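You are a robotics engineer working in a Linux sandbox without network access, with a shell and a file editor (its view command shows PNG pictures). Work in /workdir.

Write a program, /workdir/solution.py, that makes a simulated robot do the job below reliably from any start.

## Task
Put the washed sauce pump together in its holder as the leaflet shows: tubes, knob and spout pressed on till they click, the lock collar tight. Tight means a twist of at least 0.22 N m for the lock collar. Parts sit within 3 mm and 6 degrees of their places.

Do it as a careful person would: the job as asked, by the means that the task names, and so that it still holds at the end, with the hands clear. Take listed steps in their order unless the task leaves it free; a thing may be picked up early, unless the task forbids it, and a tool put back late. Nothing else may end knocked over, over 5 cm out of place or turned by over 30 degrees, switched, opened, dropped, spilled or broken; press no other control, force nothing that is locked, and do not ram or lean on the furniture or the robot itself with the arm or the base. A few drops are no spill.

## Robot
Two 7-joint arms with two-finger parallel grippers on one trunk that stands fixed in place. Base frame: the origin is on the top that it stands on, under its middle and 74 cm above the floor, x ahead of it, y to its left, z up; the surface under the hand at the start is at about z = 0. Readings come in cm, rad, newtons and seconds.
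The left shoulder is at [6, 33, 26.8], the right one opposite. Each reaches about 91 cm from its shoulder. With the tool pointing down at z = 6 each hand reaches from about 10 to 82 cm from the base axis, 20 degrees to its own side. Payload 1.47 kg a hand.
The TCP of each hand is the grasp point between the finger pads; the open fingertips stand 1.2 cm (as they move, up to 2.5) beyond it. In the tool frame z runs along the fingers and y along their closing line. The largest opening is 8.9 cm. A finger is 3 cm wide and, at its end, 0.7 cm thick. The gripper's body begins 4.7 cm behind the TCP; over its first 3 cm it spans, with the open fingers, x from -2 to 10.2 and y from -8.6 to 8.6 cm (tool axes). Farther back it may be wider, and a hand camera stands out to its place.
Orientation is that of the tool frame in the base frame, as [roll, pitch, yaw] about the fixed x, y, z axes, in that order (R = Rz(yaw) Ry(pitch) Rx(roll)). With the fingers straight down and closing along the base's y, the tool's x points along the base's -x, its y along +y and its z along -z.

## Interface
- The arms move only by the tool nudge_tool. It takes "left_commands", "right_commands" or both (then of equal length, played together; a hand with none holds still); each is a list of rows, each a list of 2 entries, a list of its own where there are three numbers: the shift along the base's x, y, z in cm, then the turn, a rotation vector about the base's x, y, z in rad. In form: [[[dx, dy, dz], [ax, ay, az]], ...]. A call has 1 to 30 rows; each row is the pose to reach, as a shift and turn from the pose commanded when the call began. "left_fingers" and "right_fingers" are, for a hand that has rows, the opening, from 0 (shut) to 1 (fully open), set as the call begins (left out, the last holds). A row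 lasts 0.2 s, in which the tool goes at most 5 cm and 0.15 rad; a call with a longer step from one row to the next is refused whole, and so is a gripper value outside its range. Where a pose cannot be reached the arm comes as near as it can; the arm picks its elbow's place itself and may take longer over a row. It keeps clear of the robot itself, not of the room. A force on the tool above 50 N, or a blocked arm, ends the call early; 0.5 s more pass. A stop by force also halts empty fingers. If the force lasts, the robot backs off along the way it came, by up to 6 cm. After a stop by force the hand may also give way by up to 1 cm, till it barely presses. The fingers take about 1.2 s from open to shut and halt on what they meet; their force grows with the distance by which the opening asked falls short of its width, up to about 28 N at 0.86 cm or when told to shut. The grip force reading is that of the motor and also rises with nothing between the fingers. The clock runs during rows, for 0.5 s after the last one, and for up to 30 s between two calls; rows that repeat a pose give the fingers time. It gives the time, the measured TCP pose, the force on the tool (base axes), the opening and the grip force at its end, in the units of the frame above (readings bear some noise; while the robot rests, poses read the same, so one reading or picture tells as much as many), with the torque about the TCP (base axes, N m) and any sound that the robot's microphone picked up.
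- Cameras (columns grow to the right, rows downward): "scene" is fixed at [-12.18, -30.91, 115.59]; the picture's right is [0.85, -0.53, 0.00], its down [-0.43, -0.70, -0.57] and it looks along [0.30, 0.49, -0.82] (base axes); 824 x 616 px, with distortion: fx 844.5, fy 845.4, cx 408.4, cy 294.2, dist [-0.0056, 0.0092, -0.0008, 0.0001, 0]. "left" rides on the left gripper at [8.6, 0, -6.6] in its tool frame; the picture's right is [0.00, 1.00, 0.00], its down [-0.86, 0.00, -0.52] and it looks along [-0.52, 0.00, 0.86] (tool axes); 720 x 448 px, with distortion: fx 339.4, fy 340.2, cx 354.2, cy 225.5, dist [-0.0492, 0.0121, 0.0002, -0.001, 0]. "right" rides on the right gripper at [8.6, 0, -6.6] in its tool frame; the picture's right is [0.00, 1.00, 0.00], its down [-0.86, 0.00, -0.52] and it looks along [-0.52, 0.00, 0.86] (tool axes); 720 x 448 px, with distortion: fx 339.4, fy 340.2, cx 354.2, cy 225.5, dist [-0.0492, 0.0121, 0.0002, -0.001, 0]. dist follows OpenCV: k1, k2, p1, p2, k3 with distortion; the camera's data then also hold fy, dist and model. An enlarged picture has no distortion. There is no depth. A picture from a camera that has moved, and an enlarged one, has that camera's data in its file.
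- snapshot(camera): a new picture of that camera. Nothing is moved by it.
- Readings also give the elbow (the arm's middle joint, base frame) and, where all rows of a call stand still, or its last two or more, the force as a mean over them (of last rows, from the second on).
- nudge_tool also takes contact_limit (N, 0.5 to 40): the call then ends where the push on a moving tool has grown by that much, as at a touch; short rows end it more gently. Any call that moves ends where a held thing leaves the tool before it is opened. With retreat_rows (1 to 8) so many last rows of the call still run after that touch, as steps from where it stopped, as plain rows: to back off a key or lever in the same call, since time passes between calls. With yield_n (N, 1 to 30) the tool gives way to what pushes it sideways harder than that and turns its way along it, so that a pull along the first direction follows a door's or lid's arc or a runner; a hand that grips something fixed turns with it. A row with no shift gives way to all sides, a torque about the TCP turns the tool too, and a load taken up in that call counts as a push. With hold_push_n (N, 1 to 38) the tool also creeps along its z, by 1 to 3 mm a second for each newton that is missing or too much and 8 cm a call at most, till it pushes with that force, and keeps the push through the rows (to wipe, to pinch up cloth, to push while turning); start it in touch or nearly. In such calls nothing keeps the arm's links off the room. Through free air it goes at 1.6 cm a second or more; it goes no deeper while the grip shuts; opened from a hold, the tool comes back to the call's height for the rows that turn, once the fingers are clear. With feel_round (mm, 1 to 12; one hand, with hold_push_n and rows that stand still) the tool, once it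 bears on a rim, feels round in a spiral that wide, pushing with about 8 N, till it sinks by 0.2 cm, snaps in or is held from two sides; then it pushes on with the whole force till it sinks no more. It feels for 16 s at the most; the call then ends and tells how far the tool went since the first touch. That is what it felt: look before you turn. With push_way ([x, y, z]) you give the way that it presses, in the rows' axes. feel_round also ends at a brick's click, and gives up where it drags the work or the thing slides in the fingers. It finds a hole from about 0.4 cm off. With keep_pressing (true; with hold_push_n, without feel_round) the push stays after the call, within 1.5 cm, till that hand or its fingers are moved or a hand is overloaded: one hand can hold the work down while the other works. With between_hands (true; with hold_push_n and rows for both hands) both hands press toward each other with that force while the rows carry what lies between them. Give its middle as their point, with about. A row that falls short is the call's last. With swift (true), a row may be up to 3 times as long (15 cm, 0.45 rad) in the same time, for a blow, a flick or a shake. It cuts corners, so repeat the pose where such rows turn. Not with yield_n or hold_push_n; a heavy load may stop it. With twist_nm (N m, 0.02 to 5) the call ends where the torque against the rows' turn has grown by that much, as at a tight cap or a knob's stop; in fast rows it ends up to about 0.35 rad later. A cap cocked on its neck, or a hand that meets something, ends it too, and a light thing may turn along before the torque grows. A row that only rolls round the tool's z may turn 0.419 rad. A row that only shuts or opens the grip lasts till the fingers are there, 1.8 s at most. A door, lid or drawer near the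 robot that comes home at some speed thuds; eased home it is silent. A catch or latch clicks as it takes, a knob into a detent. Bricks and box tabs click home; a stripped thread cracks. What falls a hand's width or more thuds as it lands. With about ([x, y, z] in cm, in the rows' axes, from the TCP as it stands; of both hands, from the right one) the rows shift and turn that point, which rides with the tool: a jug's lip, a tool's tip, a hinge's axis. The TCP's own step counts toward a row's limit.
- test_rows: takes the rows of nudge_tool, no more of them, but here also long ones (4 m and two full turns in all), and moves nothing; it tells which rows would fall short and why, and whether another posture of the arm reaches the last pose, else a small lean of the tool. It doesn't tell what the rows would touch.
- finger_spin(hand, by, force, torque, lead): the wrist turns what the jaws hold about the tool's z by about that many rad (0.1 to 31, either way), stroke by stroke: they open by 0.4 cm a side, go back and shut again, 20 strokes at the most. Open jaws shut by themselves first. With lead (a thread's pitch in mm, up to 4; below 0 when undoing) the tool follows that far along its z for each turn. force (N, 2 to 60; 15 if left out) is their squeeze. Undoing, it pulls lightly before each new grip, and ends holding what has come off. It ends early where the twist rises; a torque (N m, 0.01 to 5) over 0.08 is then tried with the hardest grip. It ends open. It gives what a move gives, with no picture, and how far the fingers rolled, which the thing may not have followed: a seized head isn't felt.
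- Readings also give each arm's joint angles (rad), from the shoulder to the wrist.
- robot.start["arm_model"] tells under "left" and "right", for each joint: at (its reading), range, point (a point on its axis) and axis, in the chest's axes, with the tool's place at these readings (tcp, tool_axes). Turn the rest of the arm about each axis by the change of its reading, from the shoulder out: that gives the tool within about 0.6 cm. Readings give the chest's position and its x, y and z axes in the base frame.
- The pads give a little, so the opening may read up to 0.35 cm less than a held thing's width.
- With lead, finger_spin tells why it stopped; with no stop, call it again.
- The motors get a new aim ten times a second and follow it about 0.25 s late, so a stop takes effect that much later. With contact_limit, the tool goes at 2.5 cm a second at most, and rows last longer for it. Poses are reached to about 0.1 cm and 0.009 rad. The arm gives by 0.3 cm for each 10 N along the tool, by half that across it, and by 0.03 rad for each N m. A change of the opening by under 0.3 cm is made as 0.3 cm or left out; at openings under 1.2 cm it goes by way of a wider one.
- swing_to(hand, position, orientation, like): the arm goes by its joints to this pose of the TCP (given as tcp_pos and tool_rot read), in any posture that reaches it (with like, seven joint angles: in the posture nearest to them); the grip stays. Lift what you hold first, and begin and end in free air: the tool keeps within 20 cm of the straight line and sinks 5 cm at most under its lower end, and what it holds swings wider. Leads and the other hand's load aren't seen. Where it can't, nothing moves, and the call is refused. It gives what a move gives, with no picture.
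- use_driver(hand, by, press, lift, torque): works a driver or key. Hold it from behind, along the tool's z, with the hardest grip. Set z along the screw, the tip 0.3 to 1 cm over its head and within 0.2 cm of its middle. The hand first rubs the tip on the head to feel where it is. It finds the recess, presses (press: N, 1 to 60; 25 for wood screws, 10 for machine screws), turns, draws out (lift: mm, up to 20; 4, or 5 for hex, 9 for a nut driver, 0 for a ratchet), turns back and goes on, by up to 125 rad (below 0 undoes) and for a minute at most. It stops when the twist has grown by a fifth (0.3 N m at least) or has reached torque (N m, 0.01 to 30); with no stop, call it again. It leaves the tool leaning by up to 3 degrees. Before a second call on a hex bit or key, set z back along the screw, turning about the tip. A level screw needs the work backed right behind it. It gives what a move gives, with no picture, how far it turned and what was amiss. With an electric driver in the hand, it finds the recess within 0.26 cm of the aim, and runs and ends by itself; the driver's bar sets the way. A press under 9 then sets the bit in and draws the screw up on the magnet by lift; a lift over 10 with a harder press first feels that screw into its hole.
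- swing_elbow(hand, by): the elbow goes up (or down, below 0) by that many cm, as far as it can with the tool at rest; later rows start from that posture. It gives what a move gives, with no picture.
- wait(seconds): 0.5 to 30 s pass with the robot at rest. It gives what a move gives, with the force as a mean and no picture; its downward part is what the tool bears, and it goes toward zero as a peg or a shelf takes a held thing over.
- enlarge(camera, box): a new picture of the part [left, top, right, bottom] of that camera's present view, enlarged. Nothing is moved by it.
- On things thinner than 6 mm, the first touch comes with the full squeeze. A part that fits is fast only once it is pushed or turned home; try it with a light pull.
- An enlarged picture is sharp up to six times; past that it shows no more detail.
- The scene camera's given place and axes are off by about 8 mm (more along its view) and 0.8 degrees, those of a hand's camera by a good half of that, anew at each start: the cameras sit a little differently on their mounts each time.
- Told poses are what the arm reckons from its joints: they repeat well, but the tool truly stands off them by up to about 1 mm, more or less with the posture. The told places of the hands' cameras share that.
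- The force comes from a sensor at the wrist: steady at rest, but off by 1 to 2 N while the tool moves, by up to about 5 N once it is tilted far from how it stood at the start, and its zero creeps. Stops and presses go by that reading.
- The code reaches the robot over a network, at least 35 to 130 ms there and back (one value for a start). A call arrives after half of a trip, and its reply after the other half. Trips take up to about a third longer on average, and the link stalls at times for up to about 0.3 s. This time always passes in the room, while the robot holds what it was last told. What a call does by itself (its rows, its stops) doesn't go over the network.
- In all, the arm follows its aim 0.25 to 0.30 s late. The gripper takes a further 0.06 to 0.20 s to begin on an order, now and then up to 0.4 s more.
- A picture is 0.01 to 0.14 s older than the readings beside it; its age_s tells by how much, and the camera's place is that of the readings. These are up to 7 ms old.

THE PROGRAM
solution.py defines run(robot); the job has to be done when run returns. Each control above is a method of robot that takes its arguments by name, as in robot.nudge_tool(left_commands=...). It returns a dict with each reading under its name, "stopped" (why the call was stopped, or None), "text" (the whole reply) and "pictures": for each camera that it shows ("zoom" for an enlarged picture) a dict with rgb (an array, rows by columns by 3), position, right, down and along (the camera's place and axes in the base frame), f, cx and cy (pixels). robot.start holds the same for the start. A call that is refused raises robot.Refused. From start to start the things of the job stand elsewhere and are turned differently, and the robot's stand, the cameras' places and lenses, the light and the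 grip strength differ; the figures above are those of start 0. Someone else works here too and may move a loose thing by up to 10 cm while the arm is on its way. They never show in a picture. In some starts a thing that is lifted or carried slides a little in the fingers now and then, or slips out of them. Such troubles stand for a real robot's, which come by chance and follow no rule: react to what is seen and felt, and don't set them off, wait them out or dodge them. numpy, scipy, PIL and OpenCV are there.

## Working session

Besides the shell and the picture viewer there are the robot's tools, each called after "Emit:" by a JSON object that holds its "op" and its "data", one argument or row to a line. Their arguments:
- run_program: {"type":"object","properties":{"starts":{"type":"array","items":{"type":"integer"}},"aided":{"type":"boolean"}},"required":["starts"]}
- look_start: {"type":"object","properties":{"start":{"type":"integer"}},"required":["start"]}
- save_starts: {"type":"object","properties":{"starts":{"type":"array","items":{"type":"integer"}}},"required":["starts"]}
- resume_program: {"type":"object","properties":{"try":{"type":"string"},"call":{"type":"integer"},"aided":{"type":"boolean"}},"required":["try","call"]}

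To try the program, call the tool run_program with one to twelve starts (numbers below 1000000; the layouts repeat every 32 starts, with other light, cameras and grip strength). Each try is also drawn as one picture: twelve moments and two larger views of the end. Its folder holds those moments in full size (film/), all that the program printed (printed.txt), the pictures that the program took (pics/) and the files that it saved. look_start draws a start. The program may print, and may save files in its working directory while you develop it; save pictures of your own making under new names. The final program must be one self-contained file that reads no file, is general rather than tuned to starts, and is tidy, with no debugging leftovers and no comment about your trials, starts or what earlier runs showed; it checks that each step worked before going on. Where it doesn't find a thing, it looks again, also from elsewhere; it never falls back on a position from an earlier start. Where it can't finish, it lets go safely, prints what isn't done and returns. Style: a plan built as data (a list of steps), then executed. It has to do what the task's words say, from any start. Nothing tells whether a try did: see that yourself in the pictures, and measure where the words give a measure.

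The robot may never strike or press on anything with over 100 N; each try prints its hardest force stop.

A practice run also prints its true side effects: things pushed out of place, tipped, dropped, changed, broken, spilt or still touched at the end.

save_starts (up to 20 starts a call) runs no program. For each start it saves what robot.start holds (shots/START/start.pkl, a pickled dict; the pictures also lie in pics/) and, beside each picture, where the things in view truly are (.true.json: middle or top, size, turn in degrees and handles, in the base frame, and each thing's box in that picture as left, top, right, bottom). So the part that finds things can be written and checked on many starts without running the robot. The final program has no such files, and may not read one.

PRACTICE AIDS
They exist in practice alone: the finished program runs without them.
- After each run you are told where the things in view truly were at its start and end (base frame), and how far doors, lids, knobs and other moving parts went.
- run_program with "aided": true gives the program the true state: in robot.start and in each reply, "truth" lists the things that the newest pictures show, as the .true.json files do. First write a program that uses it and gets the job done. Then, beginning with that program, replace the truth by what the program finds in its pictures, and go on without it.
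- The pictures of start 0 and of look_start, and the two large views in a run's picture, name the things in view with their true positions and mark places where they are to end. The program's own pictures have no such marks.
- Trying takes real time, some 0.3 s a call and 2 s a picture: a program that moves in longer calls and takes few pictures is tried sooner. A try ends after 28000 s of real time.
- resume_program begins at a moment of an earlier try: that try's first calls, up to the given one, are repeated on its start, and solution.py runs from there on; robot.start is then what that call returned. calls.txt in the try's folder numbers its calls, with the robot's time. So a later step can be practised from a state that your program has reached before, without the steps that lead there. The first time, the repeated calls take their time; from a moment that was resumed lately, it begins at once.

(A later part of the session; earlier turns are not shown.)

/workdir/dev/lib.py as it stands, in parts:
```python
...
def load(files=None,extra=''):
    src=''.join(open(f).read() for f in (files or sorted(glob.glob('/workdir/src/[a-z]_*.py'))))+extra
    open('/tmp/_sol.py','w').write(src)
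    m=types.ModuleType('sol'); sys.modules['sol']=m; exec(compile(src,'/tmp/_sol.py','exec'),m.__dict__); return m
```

```bash
cd /workdir && ls src dev runs | tr '\n' ' ' && cut -c1-330 runs/011_start0/log.txt | tail -130
```

```text
dev: armfit.py ba0.pkl ba0.py base0.py e1.py e2.py e3.py e4.py e5.py lib.py m0.png m1.png m2.png meas.py meas2.py mech.py montage.py plantest.py proto.py truthscene.py  runs: 003_start1 004_start0 005_start0 006_start0 007_start0 008_start0 009_start0 010_start26 010_start30 010_start5 011_start0  src: a_geometry.py b_shapes.py c_arm.py f_handling.py 2 t6.9 nudge r 30  p [21.48, -64.96, 37.19] r [3.138, -0.002, 1.761] F [-0.2, -0.2, -0.2] M [0.04, -0.03, 0.01] w 8.88 0.0 q [-0.13 -0.58 -0.69  2.   -0.36  1.6  -2.51]  
3 t8.4 nudge r 5  p [11.96, -66.0, 38.01] r [-3.14, -0.005, 1.573] F [-0.3, -0.2, 0.1] M [0.04, -0.05, 0.0] w 8.88 0.0 q [-0.28 -0.71 -0.71  2.01 -0.44  1.7  -2.48]  
park True
5 t10.5 nudge l 7  p [24.62, 51.55, 31.0] r [3.141, 0.002, -3.141] F [0.4, 0.0, 0.0] M [0.01, 0.05, -0.01] w 8.88 0.2 q [-1.06 -0.77  0.19  2.43  0.13  1.47  2.2 ]  
survey -5.4 20 180 True
6 snapshot {'camera': 'left'}
8 t13.0 nudge l 9  p [24.56, 31.45, 31.03] r [3.141, 0.0, -3.141] F [0.5, -0.1, -0.1] M [0.01, 0.07, 0.0] w 8.88 0.1 q [-0.82 -1.23  0.42  2.53  0.41  1.79  2.56]  
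survey -5.4 0 180 True
9 snapshot {'camera': 'left'}
10 test left left hand would fall short: row 14, 15, 16, 17, 18, 19, 20, 21, 22, 23, 24, 25 (row 14: the arm would meet the robot's body; short by 0.4 cm and 2.566 rad; another posture of the arm reaches the last pose)
12 t14.1 nudge l 1  p [24.58, 31.48, 31.04] r [3.141, 0.0, -3.141] F [0.4, -0.1, -0.1] M [0.02, 0.06, -0.01] w 8.88 0.0 q [-0.83 -1.23  0.42  2.52  0.41  1.79  2.56]  
13 t20.3 swing l 0  p [24.59, 11.51, 31.03] r [-3.141, -0.005, 3.14] F [0.1, 0.5, 0.0] M [-0.07, 0.02, 0.0] w 8.88 0.1 q [ 0.91 -0.67 -0.04  2.39 -0.02  1.43 -2.26]  
15 t21.3 nudge l 2  p [24.59, 11.53, 31.02] r [-3.141, -0.005, 3.141] F [0.1, 0.4, 0.0] M [-0.06, 0.02, 0.0] w 8.88 0.1 q [ 0.91 -0.67 -0.04  2.39 -0.02  1.43 -2.26]  
survey -5.4 -20 180 True
16 snapshot {'camera': 'left'}
18 t25.1 nudge l 15  p [33.02, 21.48, 31.04] r [-3.141, -0.004, -1.574] F [0.0, 0.0, 0.0] M [0.0, -0.01, 0.0] w 8.88 0.1 q [ 0.41 -0.64 -0.01  2.37 -0.    1.41 -1.17]  
survey 3 -10 -90 True
19 snapshot {'camera': 'left'}
21 t28.8 nudge l 15  p [46.0, 3.48, 31.02] r [-3.14, -0.004, -3.14] F [0.1, 0.0, 0.0] M [-0.01, 0.01, -0.01] w 8.88 0.1 q [ 0.68  0.06 -0.04  1.73  0.01  1.35 -2.51]  
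survey 16 -28 180 True
22 snapshot {'camera': 'left'}
23 test left left hand would fall short: row 27 (row 27: joint 7 at its end (1 is at the shoulder); short by 0.2 cm and 1.658 rad; another posture of the arm reaches the last pose)
25 t29.9 nudge l 1  p [45.98, 3.5, 31.03] r [-3.14, -0.004, -3.138] F [0.1, 0.0, 0.1] M [0.0, 0.0, -0.01] w 8.88 0.1 q [ 0.68  0.06 -0.04  1.73  0.01  1.35 -2.51]  
26 t34.1 swing l 0  p [43.38, 11.49, 31.04] r [3.14, -0.003, -0.002] F [0.0, 0.2, -0.1] M [-0.02, -0.02, -0.01] w 8.88 0.2 q [ 0.52 -0.17  0.01  1.99  0.    1.32  0.52]  
28 t35.1 nudge l 2  p [43.39, 11.48, 31.03] r [3.14, -0.003, -0.004] F [0.0, 0.2, -0.1] M [-0.02, -0.02, 0.0] w 8.88 0.1 q [ 0.52 -0.17  0.01  1.99  0.    1.32  0.52]  
survey 13.4 -20 0 True
29 snapshot {'camera': 'left'}
31 t37.6 nudge l 9  p [22.97, 11.48, 30.97] r [-3.14, 0.0, -0.001] F [0.1, 0.2, 0.1] M [-0.03, 0.0, 0.0] w 8.88 0.0 q [ 0.7  -0.72  0.14  2.41  0.09  1.45  0.8 ]  
survey -7 -20 0 True
32 snapshot {'camera': 'left'}
34 t40.8 nudge l 12  p [43.44, 31.55, 30.94] r [3.141, 0.002, -0.001] F [0.0, 0.3, -0.2] M [-0.03, -0.01, 0.0] w 8.88 0.1 q [ 0.48 -0.38 -0.37  2.16 -0.14  1.35  0.17]  
survey 13.4 0 0 True
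35 snapshot {'camera': 'left'}
37 t44.5 nudge l 15  p [33.01, 49.5, 30.99] r [-3.138, 0.0, 1.574] F [0.1, 0.0, -0.2] M [0.0, 0.01, 0.0] w 8.88 0.0 q [-0.05 -0.61 -0.37  2.31 -0.21  1.41  1.25]  
survey 3 18 90 True
38 snapshot {'camera': 'left'}
40 t48.3 nudge l 15  p [45.96, 59.47, 30.96] r [3.14, -0.002, 3.142] F [0.0, 0.1, -0.1] M [-0.02, 0.0, -0.01] w 8.88 0.0 q [-0.25  0.   -0.33  1.81 -0.    1.34  2.56]  
survey 16 28 180 True
41 snapshot {'camera': 'left'}
43 t54.5 nudge l 27  p [43.42, 51.47, 30.98] r [3.142, -0.002, 0.0] F [0.0, 0.4, 0.1] M [-0.05, 0.0, -0.01] w 8.88 0.0 q [-0.05 -0.23 -0.36  2.03 -0.08  1.32 -0.39]  
survey 13.4 20 0 True
44 snapshot {'camera': 'left'}
46 t57.0 nudge l 9  p [22.93, 51.47, 30.98] r [3.142, -0.002, 0.002] F [0.3, 0.2, 0.0] M [-0.02, 0.04, -0.01] w 8.88 0.1 q [-0.22 -0.89 -0.39  2.45 -0.3   1.55 -0.46]  
survey -7 20 0 True
47 snapshot {'camera': 'left'}
{'ball 1': array([22.4 , 33.7 ,  0.65]), 'ball 2': array([42.6 , 39.8 ,  0.65]), 'spring': array([45.6 , 34.1 ,  2.25]), 'plunger': array([33.8, 58.1,  5.8]), 'cover': array([28.1,  3.6,  0.4]), 'ring 1': array([ 9.1, 11.2,  0.6]), 'ring 2': array([22.5, 17.2,  0.6]), 'barrel': array([18.1, 58.8,  2.1]), 'tube': array([44.5, 47.
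== handy ball 1
48 t59.4 nudge l 1 {'left_fingers': 0.37} p [22.98, 51.48, 30.99] r [3.142, -0.002, 0.002] F [0.3, 0.2, 0.1] M [-0.02, 0.04, -0.01] w 3.32 0.0 q [-0.22 -0.89 -0.39  2.44 -0.3   1.55 -0.46]  
50 t60.3 nudge l 1  p [22.98, 51.48, 30.99] r [3.142, -0.002, 0.002] F [0.3, 0.1, 0.2] M [-0.02, 0.03, -0.01] w 3.32 0.1 q [-0.22 -0.89 -0.39  2.44 -0.3   1.55 -0.46]  
51 t64.9 swing l 0  p [22.36, 33.66, 30.96] r [3.141, 0.0, 0.263] F [0.1, 0.1, 0.3] M [-0.02, 0.02, -0.01] w 3.32 0.1 q [ 1.35 -0.91 -0.58  2.38  2.69 -1.58 -1.92]  
53 t67.1 nudge l 8  p [22.35, 33.7, 9.19] r [3.141, 0.001, 0.265] F [0.0, 0.6, 0.2] M [-0.1, 0.0, 0.0] w 3.32 0.0 q [ 1.37 -0.75 -0.99  2.87  2.35 -0.93 -1.79]  
54 enlarge {'camera': 'left', 'box': [255, 154, 452, 277]}
  look ball 1 [22.4  33.7   0.65] ([22.4, 33.7, 0.7], 94.0, 0)
55 t69.4 nudge l 2 {'contact_limit': 4} p [22.35, 33.73, 5.24] r [3.141, 0.0, 0.263] F [0.0, 0.3, 0.0] M [-0.05, 0.0, -0.01] w 3.32 0.0 q [ 1.46 -0.61 -1.14  2.91  2.25 -0.74 -1.73]  
56 t70.2 nudge l 1  p [22.43, 33.66, 5.26] r [3.141, 0.0, 0.265] F [0.2, 0.3, 0.0] M [-0.05, 0.03, -0.01] w 3.32 0.1 q [ 1.46 -0.61 -1.14  2.91  2.25 -0.74 -1.73]  
57 t71.0 nudge l 1  p [22.43, 33.66, 5.26] r [3.141, 0.0, 0.265] F [0.2, 0.3, 0.1] M [-0.05, 0.03, -0.01] w 3.32 0.0 q [ 1.46 -0.61 -1.14  2.91  2.25 -0.74 -1.73]  
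58 t71.8 nudge l 1  p [22.36, 33.72, 5.24] r [3.141, 0.0, 0.265] F [0.3, 0.4, -0.1] M [-0.07, 0.04, -0.01] w 3.32 0.1 q [ 1.45 -0.62 -1.14  2.91  2.25 -0.74 -1.73]  
59 t73.7 nudge l 7 {'contact_limit': 4} p [22.4, 33.73, 2.75] r [3.141, 0.0, 0.265] F [0.1, 0.4, 0.0] M [-0.06, 0.02, 0.0] w 3.32 0.1 q [ 1.56 -0.5  -1.27  2.93  2.19 -0.59 -1.68]  
60 t75.1 nudge l 1 {'left_fingers': 0.0} p [22.41, 33.73, 2.74] r [3.141, 0.0, 0.265] F [0.2, 0.3, 0.0] M [-0.04, 0.02, 0.0] w 1.28 27.4 q [ 1.56 -0.5  -1.27  2.93  2.19 -0.59 -1.68]  
61 t75.9 nudge l 1  p [22.39, 33.71, 5.26] r [3.141, 0.0, 0.263] F [0.1, -0.1, -0.5] M [0.01, 0.0, -0.01] w 1.28 27.7 q [ 1.46 -0.62 -1.14  2.91  2.25 -0.74 -1.73]  
63 t78.6 nudge l 8  p [22.32, 33.71, 31.27] r [3.141, 0.0, 0.265] F [0.0, 0.2, -0.3] M [-0.03, -0.01, -0.01] w 1.28 27.5 q [ 1.34 -0.9  -0.58  2.37  2.7  -1.58 -1.93]  
64 swing_to REFUSED it found no way there; nothing moved
66 t79.5 nudge l 1  p [22.31, 33.72, 31.23] r [3.141, 0.0, 0.265] F [0.0, 0.3, -0.4] M [-0.05, 0.0, -0.01] w 1.28 27.7 q [ 1.34 -0.9  -0.58  2.37  2.7  -1.58 -1.93]  
67 swing_to REFUSED it found no way there; nothing moved
69 t80.5 nudge l 1  p [22.32, 33.72, 31.23] r [3.141, 0.0, 0.265] F [0.0, 0.4, -0.3] M [-0.06, -0.01, -0.01] w 1.28 28.5 q [ 1.34 -0.9  -0.58  2.37  2.7  -1.58 -1.93]  
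70 swing_to REFUSED it found no way there; nothing moved
72 t81.4 nudge l 1  p [22.32, 33.72, 31.23] r [3.141, 0.0, 0.265] F [0.0, 0.2, -0.3] M [-0.03, -0.01, -0.01] w 1.28 27.6 q [ 1.34 -0.9  -0.58  2.37  2.7  -1.58 -1.93]  
73 swing_to REFUSED it found no way there; nothing moved
75 t82.4 nudge l 1  p [22.32, 33.72, 31.23] r [3.141, 0.0, 0.265] F [0.0, 0.2, -0.3] M [-0.04, -0.01, -0.01] w 1.28 28.6 q [ 1.34 -0.9  -0.58  2.37  2.7  -1.58 -1.93]  
76 swing_to REFUSED it found no way there; nothing moved
78 t83.3 nudge l 1  p [22.32, 33.72, 31.23] r [3.141, 0.0, 0.265] F [-0.1, 0.3, -0.4] M [-0.05, -0.02, -0.01] w 1.28 28.4 q [ 1.34 -0.9  -0.58  2.37  2.7  -1.58 -1.93]  
79 swing_to REFUSED it found no way there; nothing moved
81 t84.2 nudge l 1  p [22.32, 33.72, 31.23] r [3.141, 0.0, 0.265] F [-0.1, 0.3, -0.3] M [-0.05, -0.02, -0.01] w 1.28 28.1 q [ 1.34 -0.9  -0.58  2.37  2.7  -1.58 -1.93]  
82 swing_to REFUSED it found no way there; nothing moved
84 t85.1 nudge l 1  p [22.32, 33.72, 31.23] r [3.141, 0.0, 0.265] F [-0.1, 0.3, -0.2] M [-0.04, -0.02, -0.01] w 1.28 27.6 q [ 1.34 -0.9  -0.58  2.37  2.7  -1.58 -1.93]  
85 swing_to REFUSED it found no way there; nothing moved
87 t86.1 nudge l 1  p [22.31, 33.72, 31.23] r [3.141, 0.0, 0.265] F [-0.1, 0.2, -0.4] M [-0.03, -0.02, -0.01] w 1.28 28.2 q [ 1.34 -0.9  -0.58  2.37  2.7  -1.58 -1.93]  
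88 swing_to REFUSED it found no way there; nothing moved
90 t87.0 nudge l 1  p [22.32, 33.72, 31.23] r [3.141, 0.0, 0.265] F [-0.1, 0.3, -0.2] M [-0.05, -0.02, -0.01] w 1.28 28.2 q [ 1.34 -0.9  -0.58  2.37  2.7  -1.58 -1.93]  
91 swing_to REFUSED it found no way there; nothing moved
93 t88.0 nudge l 1  p [22.32, 33.72, 31.23] r [3.141, 0.0, 0.265] F [-0.1, 0.1, -0.3] M [-0.02, -0.02, -0.01] w 1.28 27.8 q [ 1.34 -0.9  -0.58  2.37  2.7  -1.58 -1.93]  
94 swing_to REFUSED it found no way there; nothing moved
96 t88.9 nudge l 1  p [22.32, 33.72, 31.23] r [3.141, 0.0, 0.265] F [-0.1, 0.2, -0.4] M [-0.03, -0.02, 0.0] w 1.28 28.1 q [ 1.34 -0.9  -0.58  2.37  2.7  -1.58 -1.93]  
97 swing_to REFUSED it found no way there; nothing moved
99 t89.9 nudge l 1  p [22.32, 33.72, 31.23] r [3.141, 0.0, 0.265] F [-0.1, 0.3, -0.2] M [-0.04, -0.02, -0.01] w 1.28 28.2 q [ 1.34 -0.9  -0.58  2.37  2.7  -1.58 -1.93]  
100 swing_to REFUSED it found no way there; nothing moved
102 t90.8 nudge l 1  p [22.32, 33.72, 31.23] r [3.141, 0.0, 0.265] F [0.0, 0.2, -0.2] M [-0.04, 0.0, -0.01] w 1.28 27.7 q [ 1.34 -0.9  -0.58  2.37  2.7  -1.58 -1.93]  
103 swing_to REFUSED it found no way there; nothing moved
105 t91.8 nudge l 1  p [22.32, 33.72, 31.23] r [3.141, 0.0, 0.265] F [0.0, 0.2, -0.3] M [-0.03, -0.01, -0.01] w 1.28 27.9 q [ 1.34 -0.9  -0.58  2.37  2.7  -1.58 -1.93]  
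106 swing_to REFUSED it found no way there; nothing moved
108 t92.8 nudge l 1  p [22.31, 33.72, 31.23] r [3.141, 0.0, 0.265] F [0.0, 0.2, -0.3] M [-0.03, -0.01, -0.01] w 1.28 27.6 q [ 1.34 -0.9  -0.58  2.37  2.7  -1.58 -1.93]  
109 swing_to REFUSED it found no way there; nothing moved
111 t93.7 nudge l 1  p [22.32, 33.72, 31.23] r [3.141, 0.0, 0.265] F [0.1, 0.2, -0.3] M [-0.03, 0.0, -0.01] w 1.28 27.6 q [ 1.34 -0.9  -0.58  2.37  2.7  -1.58 -1.93]  
112 swing_to REFUSED it found no way there; nothing moved
114 t94.6 nudge l 1  p [22.32, 33.72, 31.23] r [3.141, 0.0, 0.265] F [0.1, 0.1, -0.3] M [-0.02, 0.0, -0.01] w 1.28 27.8 q [ 1.34 -0.9  -0.58  2.37  2.7  -1.58 -1.93]  
115 swing_to REFUSED it found no way there; nothing moved
117 t95.6 nudge l 1  p [22.32, 33.72, 31.23] r [3.141, 0.0, 0.265] F [0.1, 0.2, -0.3] M [-0.02, 0.0, -0.01] w 1.28 27.8 q [ 1.34 -0.9  -0.58  2.37  2.7  -1.58 -1.93]  
118 swing_to REFUSED it found no way there; nothing moved
120 t96.5 nudge l 1  p [22.32, 33.72, 31.23] r [3.141, 0.0, 0.265] F [0.0, 0.2, -0.3] M [-0.03, -0.01, -0.01] w 1.28 28.2 q [ 1.34 -0.9  -0.58  2.37  2.7  -1.58 -1.93]  
121 swing_to REFUSED it found no way there; nothing moved
123 t97.4 nudge l 1  p [22.32, 33.72, 31.23] r [3.141, 0.0, 0.265] F [0.0, 0.2, -0.3] M [-0.03, 0.0, -0.01] w 1.28 28.0 q [ 1.34 -0.9  -0.58  2.37  2.7  -1.58 -1.93]  
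124 swing_to REFUSED it found no way there; nothing moved
126 t98.3 nudge l 1  p [22.32, 33.72, 31.23] r [3.141, 0.0, 0.265] F [0.0, 0.1, -0.2] M [-0.02, -0.01, -0.01] w 1.28 28.2 q [ 1.34 -0.9  -0.58  2.37  2.7  -1.58 -1.93]  
127 swing_to REFUSED it found no way there; nothing moved
```

```bash
cd /workdir && python - <<'E'
import pickle,numpy as np
np.set_printoptions(precision=1,suppress=True)
for s,pts in ((0,[(355,575),(200,490),(70,410),(45,310),(70,250),(160,260),(298,605),(405,545)]),(13,[(345,1120-616),(130,1200-616),(322,1163-616),(380,1068-616)]),(26,[(1125-824,1060-616),(850-824,1215-616),(1108-824,1108-616),(1160-824,995-616)])):
    p=pickle.load(open(f'shots/{s}/start.pkl','rb'))['pictures']['scene']
    print(s,p['position'])
    for u,v in pts:
        d=np.array([p['right'],p['down'],p['along']]).T@[(u-p['cx'])/p['f'],(v-p['cy'])/p['f'],1]
        print('  ',u,v,p['position']-d*p['position'][1]/d[1])
E
```

```text
0 [-12.2 -30.9 115.6]
   355 575 [-1.   0.   7.7]
   200 490 [-12.7   0.   51.1]
   70 410 [-17.2   0.   69.6]
   45 310 [-15.3   0.   79. ]
   70 250 [-12.8   0.   82.4]
   160 260 [-9.   0.  78.9]
   298 605 [-8.9  0.   9.5]
   405 545 [6.5 0.  7.4]
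13 [ -7.8 -13.9 104. ]
   345 504 [-0.9  0.   9.6]
   130 584 [-14.1   0.   65.9]
   322 547 [-7.3  0.   9.1]
   380 452 [8.9 0.  3.5]
26 [ -3.3 -12.9  99.2]
   301 444 [-2.6  0.  21. ]
   26 599 [-12.6   0.   68.9]
   284 492 [-8.1  0.  19.2]
   336 379 [ 6.   0.  15.7]
```

```bash
cd /workdir; ls -la . src dev runs | head -100; wc -l src/* dev/*
```

```text
.:
total 88
drwxr-xr-x  8 agent agent  4096 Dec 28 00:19 .
drwxr-xr-x 22 root  root   4096 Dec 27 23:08 ..
drwxr-xr-x  2 agent agent  4096 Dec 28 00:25 dev
drwxr-xr-x  2 agent agent  4096 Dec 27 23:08 pics
drwxr-xr-x 13 agent agent  4096 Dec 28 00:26 runs
drwxr-xr-x 34 agent agent  4096 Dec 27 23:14 shots
-rw-r--r--  1 agent agent 54039 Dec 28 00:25 solution.py
drwxr-xr-x  2 agent agent  4096 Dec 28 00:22 src
drwxr-xr-x  3 agent agent  4096 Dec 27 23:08 start0

dev:
total 7280
drwxr-xr-x 2 agent agent    4096 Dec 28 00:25 .
drwxr-xr-x 8 agent agent    4096 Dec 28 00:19 ..
-rw-r--r-- 1 agent agent    1467 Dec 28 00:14 armfit.py
-rw-r--r-- 1 agent agent    1607 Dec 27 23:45 ba0.pkl
-rw-r--r-- 1 agent agent    2849 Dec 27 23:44 ba0.py
-rw-r--r-- 1 agent agent    5736 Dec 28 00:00 base0.py
-rw-r--r-- 1 agent agent    1610 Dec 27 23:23 e1.py
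-rw-r--r-- 1 agent agent    1426 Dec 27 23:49 e2.py
-rw-r--r-- 1 agent agent    1220 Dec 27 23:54 e3.py
-rw-r--r-- 1 agent agent     696 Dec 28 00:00 e4.py
-rw-r--r-- 1 agent agent     825 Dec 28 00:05 e5.py
-rw-r--r-- 1 agent agent     326 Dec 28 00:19 lib.py
-rw-r--r-- 1 agent agent 3012478 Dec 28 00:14 m0.png
-rw-r--r-- 1 agent agent 1489922 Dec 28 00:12 m1.png
-rw-r--r-- 1 agent agent 2860796 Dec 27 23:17 m2.png
-rw-r--r-- 1 agent agent    2725 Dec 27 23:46 meas.py
-rw-r--r-- 1 agent agent    1379 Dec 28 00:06 meas2.py
-rw-r--r-- 1 agent agent    3702 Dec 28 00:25 mech.py
-rw-r--r-- 1 agent agent     834 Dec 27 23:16 montage.py
-rw-r--r-- 1 agent agent    1361 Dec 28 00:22 plantest.py
-rw-r--r-- 1 agent agent    1529 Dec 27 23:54 proto.py
-rw-r--r-- 1 agent agent    5847 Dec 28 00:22 truthscene.py

runs:
total 52
drwxr-xr-x 13 agent agent 4096 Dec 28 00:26 .
drwxr-xr-x  8 agent agent 4096 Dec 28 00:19 ..
drwxr-xr-x  3 agent agent 4096 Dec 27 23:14 003_start1
drwxr-xr-x  4 agent agent 4096 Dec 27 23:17 004_start0
drwxr-xr-x  4 agent agent 4096 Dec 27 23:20 005_start0
drwxr-xr-x  4 agent agent 4096 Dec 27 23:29 006_start0
drwxr-xr-x  4 agent agent 4096 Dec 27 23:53 007_start0
drwxr-xr-x  4 agent agent 4096 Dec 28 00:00 008_start0
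drwxr-xr-x  4 agent agent 4096 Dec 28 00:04 009_start0
drwxr-xr-x  4 agent agent 4096 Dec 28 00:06 010_start26
drwxr-xr-x  4 agent agent 4096 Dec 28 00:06 010_start30
drwxr-xr-x  4 agent agent 4096 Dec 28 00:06 010_start5
drwxr-xr-x  4 agent agent 4096 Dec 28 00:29 011_start0

src:
total 60
drwxr-xr-x 2 agent agent  4096 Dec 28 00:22 .
drwxr-xr-x 8 agent agent  4096 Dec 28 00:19 ..
-rw-r--r-- 1 agent agent  3110 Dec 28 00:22 a_geometry.py
-rw-r--r-- 1 agent agent 12113 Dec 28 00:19 b_shapes.py
-rw-r--r-- 1 agent agent 16747 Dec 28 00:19 c_arm.py
-rw-r--r-- 1 agent agent 12520 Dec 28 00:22 f_handling.py
    105 src/a_geometry.py
    238 src/b_shapes.py
    330 src/c_arm.py
    242 src/f_handling.py
     23 dev/armfit.py
      7 dev/ba0.pkl
     49 dev/ba0.py
     92 dev/base0.py
     22 dev/e1.py
     23 dev/e2.py
     17 dev/e3.py
     10 dev/e4.py
     15 dev/e5.py
      5 dev/lib.py
  10371 dev/m0.png
   8759 dev/m1.png
  11914 dev/m2.png
     38 dev/meas.py
     26 dev/meas2.py
     59 dev/mech.py
     14 dev/montage.py
     23 dev/plantest.py
     29 dev/proto.py
     84 dev/truthscene.py
  32495 total
```

```bash
cd /workdir; cat src/a_geometry.py src/b_shapes.py
```

```text
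"""Puts the sauce pump together in its holder.

The job is the list PLAN at the end of the file.  Things are found by fitting their known
shapes to the hand cameras' pictures, grasps and ways are checked against a height map of
what was found, and every step is checked before the next one begins.
Lengths are in cm, angles in rad, forces in N; poses are 4 x 4 matrices in the base frame.
"""
import itertools
from dataclasses import dataclass, field

import cv2
import numpy as np
from scipy.spatial import cKDTree
from scipy.spatial.transform import Rotation

cv2.setNumThreads(1)
UP = np.array([0.0, 0.0, 1.0])


class Trouble(Exception):
    """A try at something did not work."""


# ---------------------------------------------------------------- poses

def unit(v):
    v = np.asarray(v)
    return v / (np.linalg.norm(v, axis=-1, keepdims=True) + 1e-9)


def rotation(vector):
    return Rotation.from_rotvec(vector).as_matrix()


def turn_between(A, B):
    """The rotation vector that takes the orientation of A to that of B."""
    return Rotation.from_matrix(B[..., :3, :3] @ np.swapaxes(A[..., :3, :3], -1, -2)).as_rotvec()


def pose(position=(0, 0, 0), axes=np.eye(3)):
    position, axes = np.asarray(position, float), np.asarray(axes, float)
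    T = np.zeros(np.broadcast_shapes(position.shape[:-1], axes.shape[:-2]) + (4, 4))
    T[..., :3, :3], T[..., :3, 3], T[..., 3, 3] = axes, position, 1
    return T


def inverse(T):
    return np.linalg.inv(T)


def apply(T, points):
    """Points (m, 3) under one pose or under a stack of poses."""
    return points @ np.swapaxes(T[..., :3, :3], -1, -2) + T[..., None, :3, 3]


def shifted(T, shift):
    return pose(T[..., :3, 3] + shift, T[..., :3, :3])


def turned(T, vector, about):
    """The pose turned by a rotation vector about a point."""
    R = rotation(vector)
    return pose(about + (R @ (T[..., :3, 3] - about)[..., None])[..., 0], R @ T[..., :3, :3])


def spin(angle):
    return rotation(np.multiply.outer(angle, UP))


def downward(yaw):
    """Tool axes with the fingers straight down and the camera toward the azimuth yaw."""
    return spin(yaw) @ np.diag([1.0, -1.0, -1.0])


def wrap(angle):
    return (angle + np.pi) % (2 * np.pi) - np.pi


def azimuth(v):
    return np.arctan2(v[..., 1], v[..., 0])


def lean(T):
    """The angle between a pose's z axis and the vertical."""
    return np.arccos(np.clip(T[..., 2, 2], -1, 1))


def tipping(a, b):
    """The shortest rotation vector from the direction a to the direction b."""
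    return unit(np.cross(a, b) + [1e-7, 0, 0]) * np.arccos(np.clip(np.sum(a * b, -1, keepdims=True), -1, 1))


def steps(a, b, spacing):
    return np.linspace(a, b, 1 + max(1, int(np.ceil(np.linalg.norm(np.subtract(b, a)) / spacing))))


def middles(a, b, spacing):
    marks = steps(a, b, spacing)
    return (marks[1:] + marks[:-1]) / 2


def circle(radius, spacing):
    """Unit vectors round z, as many as put points of that radius `spacing` apart."""
    angle = middles(0, 2 * np.pi, min(spacing / max(radius, 1e-3), 0.4))
    return np.c_[np.cos(angle), np.sin(angle), 0 * angle]


# ---------------------------------------------------------------- shapes

EDGE_SPACING = 0.3


class Lathe:
    """A body of revolution round z, given as rows of (z, outer radius, bore radius)."""

    def __init__(self, rows, colour=None, frame=pose()):
        self.z, self.outer, self.bore = np.array(rows, float).T
        self.z = self.z + 1e-6 * np.arange(len(rows))
        self.colour, self.frame = colour, frame
        reach = self.outer.max()
        self.low, self.high = np.array([-reach, -reach, self.z[0]]), np.array([reach, reach, self.z[-1]])
        loop = np.r_[np.c_[self.outer, self.z], np.c_[self.bore, self.z][::-1]]
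        self.loop = loop[np.linalg.norm(loop - np.roll(loop, 1, 0), axis=1) > 1e-3]

    def depth(self, p):
        """Positive inside the body."""
        r, z = np.hypot(p[..., 0], p[..., 1]), p[..., 2]
        bore = np.interp(z, self.z, self.bore)
        return np.minimum.reduce([np.interp(z, self.z, self.outer) - r, np.where(bore > 0, r - bore, 1),
                                  z - self.z[0], self.z[-1] - z])

    def skin(self, spacing):
        """Points of the surface and their normals."""
        found = []
        for a, b in zip(self.loop, np.roll(self.loop, -1, 0)):
            dr, dz = unit(b - a)
            for r, z in steps(a, b, spacing) if a[0] + b[0] > 0 else ():
                out = circle(r, spacing)
                found.append(np.stack([r * out + z * UP, dz * out - dr * UP], 1))
        return np.concatenate(found)

    def creases(self):
        """Points of the sharp edges: place, tangent and the normals of the two faces."""
        found = []
        for a, (r, z), b in zip(np.roll(self.loop, 1, 0), self.loop, np.roll(self.loop, -1, 0)):
            before, after = unit([r, z] - a), unit(b - [r, z])
            if r > 0 and before @ after < 0.85 and before[0] * after[1] > before[1] * after[0]:
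                out = circle(r, EDGE_SPACING)
                found.append(np.stack([r * out + z * UP, np.cross(UP, out), before[1] * out - before[0] * UP,
                                       after[1] * out - after[0] * UP], 1))
        return found

    def limbs(self):
        """Points of the axis where the wall is a cylinder: place, axis and signed radius."""
        return [(*z * UP, *UP, side * r) for r, r1, z0, z1 in zip(self.outer, self.outer[1:], self.z, self.z[1:])
                if r == r1 and z1 - z0 > 0.5 for z in middles(z0, z1, EDGE_SPACING) for side in (-1, 1)]


class Ball(Lathe):
    def __init__(self, radius, colour):
        angle = np.linspace(0, np.pi, 13)
        super().__init__(np.c_[radius * (1 - np.cos(angle)), radius * np.sin(angle).round(6), 0 * angle], colour)
        self.radius = radius

    def limbs(self):
        return [(*self.radius * UP, *way, self.radius) for way in circle(self.radius, EDGE_SPACING / 2)]


class Block:
    """A box between two corners, with round holes (x, radius) along z."""

    def __init__(self, low, high, colour=None, frame=pose(), holes=()):
        self.low, self.high = np.minimum(low, high).astype(float), np.maximum(low, high).astype(float)
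        self.colour, self.frame, self.holes = colour, frame, holes

    def depth(self, p):
        walls = [np.hypot(p[..., 0] - x, p[..., 1]) - r for x, r in self.holes]
        return np.minimum.reduce([np.minimum(p - self.low, self.high - p).min(-1)] + walls)

    def skin(self, spacing):
        found = []
        for k, (side, corner) in itertools.product(range(3), ((-1, self.low), (1, self.high))):
            marks = [[corner[k]] if j == k else steps(self.low[j], self.high[j], spacing) for j in range(3)]
            p = np.stack(np.meshgrid(*marks), -1).reshape(-1, 3)
            found.append(np.stack([p, 0 * p + side * np.eye(3)[k]], 1)[self.depth(p) > -1e-6])
        return np.concatenate(found)

    def creases(self):
        found, axes, ends = [], np.eye(3), {-1: self.low, 1: self.high}
        for (i, j, k), a, b in itertools.product(((0, 1, 2), (1, 2, 0), (2, 0, 1)), ends, ends):
            along = middles(self.low[k], self.high[k], max(1.5 * EDGE_SPACING, np.ptp([self.low[k], self.high[k]]) / 40))
            p = ends[a][i] * axes[i] + ends[b][j] * axes[j] + np.outer(along, axes[k])
            found.append(np.stack(np.broadcast_arrays(p, axes[k], a * axes[i], b * axes[j]), 1))
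        for (x, r), side in itertools.product(self.holes, ends):
            out = circle(r, EDGE_SPACING)
            p = r * out + [x, 0, ends[side][2]]
            found.append(np.stack(np.broadcast_arrays(p, np.cross(UP, out), -out, side * UP), 1))
        return found

    def limbs(self):
        return []


class Shape:
    """A rigid thing made of solids."""

    def __init__(self, *solids):
        self.solids, self.skins = solids, {}
        creases, limbs = [np.zeros((0, 4, 3))], [np.zeros((0, 7))]
        for solid in solids:
            R, p = solid.frame[:3, :3], solid.frame[:3, 3]
            creases += [crease @ R.T + np.outer([1, 0, 0, 0], p) for crease in solid.creases()]
            limb = np.reshape(solid.limbs(), (-1, 7))
            limbs.append(np.c_[limb[:, :3] @ R.T + p, limb[:, 3:6] @ R.T, limb[:, 6]])
        self.creases, self.limbs = np.concatenate(creases), np.concatenate(limbs)
        self.middle = (self.skin(1.0).min(0) + self.skin(1.0).max(0)) / 2
        self.reach = np.linalg.norm(self.skin(1.0) - self.middle, axis=1).max()

    def skin(self, spacing):
        """Points of the surface."""
        if spacing not in self.skins:
            self.skins[spacing] = np.concatenate([apply(s.frame, s.skin(spacing)[:, 0]) for s in self.solids])
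        return self.skins[spacing]

    def depth(self, p):
        return np.max([s.depth(apply(inverse(s.frame), p)) for s in self.solids], 0)

    def outline(self, eye, every=1):
        """Edge points as seen from eyes (n, 3): places, tangents and whether they face the eye."""
        crease, limb = self.creases[::every], self.limbs[::every]
        faces = [eye @ crease[:, k].T - np.sum(crease[:, 0] * crease[:, k], 1) for k in (2, 3)]
        sight = unit(eye[:, None] - limb[:, :3])
        across = unit(np.cross(limb[:, 3:6], sight))
        rim = limb[:, :3] + limb[:, 6:] * across
        places = np.concatenate([np.broadcast_to(crease[:, 0], (len(eye), len(crease), 3)), rim], 1)
        tangents = np.concatenate([np.broadcast_to(crease[:, 1], (len(eye), len(crease), 3)),
                                   np.cross(sight, across)], 1)
        return places, tangents, np.c_[np.maximum(*faces) > 0, np.ones(rim.shape[:2], bool)]

    def hides(self, points, eye):
        """Which points have this shape between themselves and the eye."""
        hidden = np.zeros(len(points), bool)
        for solid in self.solids:
            p, e = np.split(apply(inverse(solid.frame), np.r_[points, [eye]]), [-1])
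            ray = e - p + 1e-9
            a, b = (solid.low - p) / ray, (solid.high - p) / ray
            enter, leave = np.minimum(a, b).max(1).clip(0), np.maximum(a, b).min(1).clip(None, 1)
            hit = np.flatnonzero((leave > enter) & ~hidden)
            along = np.linspace(enter[hit], leave[hit], 26)[1:-1, :, None]
            hidden[hit] = solid.depth(p[hit] + along * ray[hit]).max(0, initial=0) > 0.025
        return hidden


def post(x, y, rows, colour=None):
    return Lathe(rows, colour, pose((x, y, 0)))


def rod(start, end, radius, colour=None):
    way = np.subtract(end, start)
    return Lathe([(0, radius, 0), (np.linalg.norm(way), radius, 0)], colour,
                 pose(start, rotation(tipping(UP, unit(way)))))


# A part's frame lies in the middle of its lower end, with z up as it is built in.  The
# station's frame lies on the table under the foot's middle, with y toward the rack.
BIG, SMALL = (0.0, 2.0), (0.0, -3.0)
TUBE_PEG = (14.5, 16.0, 0.8)
LEAFLET_FACE = pose(axes=rotation([0, np.radians(20), 0]))
SHAPES = {
    "ball": Shape(Ball(0.65, "red")),
    "barrel": Shape(Lathe([(0, 1.8, 1.5), (7.6, 1.8, 1.5), (7.6, 2.2, 1.5), (7.9, 2.2, 1.5), (7.9, 1.8, 1.5),
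                           (9.9, 1.8, 1.5)], "steel")),
    "tube": Shape(Lathe([(0, 1.4, 1.15), (1.5, 1.4, 1.15), (2.0, 0.8, 0.6), (7.6, 0.8, 0.6), (7.6, 1.2, 0.6),
                         (7.9, 1.2, 0.6), (7.9, 0.8, 0.6), (12, 0.8, 0.6)], "steel")),
    "spring": Shape(Lathe([(0, 1.25, 1.05), (4.5, 1.25, 1.05)], "coil")),
    "plunger": Shape(Lathe([(0, 1.44, 0), (1, 1.44, 0)], "yellow"),
                     Lathe([(1, 0.5, 0), (9.85, 0.5, 0), (10, 0.35, 0)], "steel")),
    "cover": Shape(Block((-6, -2.8, 0), (6, 2.8, 0.8), "black", holes=((-2, 1.88), (3, 0.88)))),
    "collar": Shape(Lathe([(0, 2.3, 1.85), (1.3, 2.3, 1.85), (1.3, 2.3, 0.58), (1.7, 2.3, 0.58)], "steel")),
    "ring": Shape(Lathe([(0, 1.3, 0.56), (1.2, 1.3, 0.56)], "green")),
    "knob": Shape(Lathe([(0, 1.1, 0.5), (1.5, 1.1, 0.5), (1.5, 1.9, 0), (2.4, 1.9, 0), (2.7, 1.3, 0),
                         (2.9, 0, 0)], "red")),
    "spout": Shape(Lathe([(0, 1.4, 0.85), (1.5, 1.4, 0.85), (1.5, 1.4, 0), (2.75, 1.4, 0), (3.1, 1.05, 0)], "black"),
                   rod((1.4, 0, 2.2), (5.7, 0, 2.2), 0.45, "steel"), rod((5.7, 0, 2.2), (6.7, 0, 1.1), 0.45, "steel")),
    "foot": Shape(Block((-2.5, -5, 0.4), (2.5, 5, 2.6)),
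                  post(*BIG, [(2.6, 1.42, 0.8), (3.98, 1.42, 0.8), (4.1, 1.3, 0.8)]),
                  post(*SMALL, [(2.6, 1.1, 0.83), (3.98, 1.1, 0.83), (4.1, 0.97, 0.83)])),
    "station": Shape(Block((-3.7, -6.5, 0), (3.7, 6.5, 0.4), "blue"), Block((-3, -5.5, 0.4), (3, 5.5, 1.8), "blue"),
                     Block((-8, 12.6, 0), (17, 27.4, 0.8), "blue"),
                     post(7, 16, [(0.8, 1.9, 1.55), (2.0, 1.9, 1.55)], "blue"),
                     post(15, 24, [(0.8, 1.2, 0), (2.3, 1.2, 0)], "blue"),
                     post(7, 24, [(0.8, 0.7, 0), (2.3, 0.7, 0)], "blue"),
                     post(*TUBE_PEG[:2], [(0.8, 1.1, 0), (2.3, 1.1, 0)], "blue"),
                     Block((9.8, 3.7, 0), (16.2, 4.7, 1.2)), Block((9.8, -4.7, 0), (16.2, -3.7, 1.2)),
                     Block((12.3, -3.7, 0), (13.7, 3.7, 0.3))),
    "leaflet": Shape(Block((0, -21, 0), (0.1, 21, 28.2), frame=LEAFLET_FACE),
                     Block((0, -21, 0), (0.1, 21, 28.2), frame=pose((19.3, 0, 0), LEAFLET_FACE[:3, :3].T))),
    "mast": Shape(Lathe([(0, 5, 0), (9, 5, 0)]), Block((-10, -2.7, 9), (8.2, 2.7, 11.5))),
}


@dataclass(eq=False)
class Thing:
    """Something on the table: its kind and its pose."""
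    kind: str
    T: np.ndarray

    @property
    def shape(self):
        return SHAPES[self.kind]

    @property
    def middle(self):
        return apply(self.T, self.shape.middle[None])[0]

    def points(self, spacing):
        return apply(self.T, self.shape.skin(spacing))


class Relief:
    """The heights of things as seen from above."""
    CELL, LOW, SIZE = 0.1, np.array([-16.0, -64.0]), (1024, 1536)

    def __init__(self, things):
        points = np.concatenate([thing.points(0.14) for thing in things] + [np.zeros((1, 3))])
        self.maps = {0: np.zeros(self.SIZE, np.float32)}
        np.maximum.at(self.maps[0], self.cells(points, self.CELL, self.SIZE), points[:, 2].astype(np.float32))

    def cells(self, points, cell, size):
        return tuple(((points[..., k] - self.LOW[k]) / cell).astype(int).clip(0, size[k] - 1) for k in (0, 1))

    def top(self, points, radius):
        """The greatest height within about that radius of the points."""
        pool = 2 ** max(0, int(np.log2(radius / self.CELL / 2.5)))
        if radius not in self.maps:
            coarse = cv2.dilate(self.maps[0], np.ones((pool, pool)), anchor=(0, 0))[::pool, ::pool]
            width = 1 + 2 * round(radius / self.CELL / pool)
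            self.maps[radius] = cv2.dilate(coarse, cv2.getStructuringElement(cv2.MORPH_ELLIPSE, (width, width)))
        return self.maps[radius][self.cells(points, self.CELL * pool, self.maps[radius].shape)]

    def gap(self, points, radius):
        """The least height of each set of points (..., m, 3) over what lies within the radius."""
        return (points[..., 2] - self.top(points, radius)).min(-1)
```

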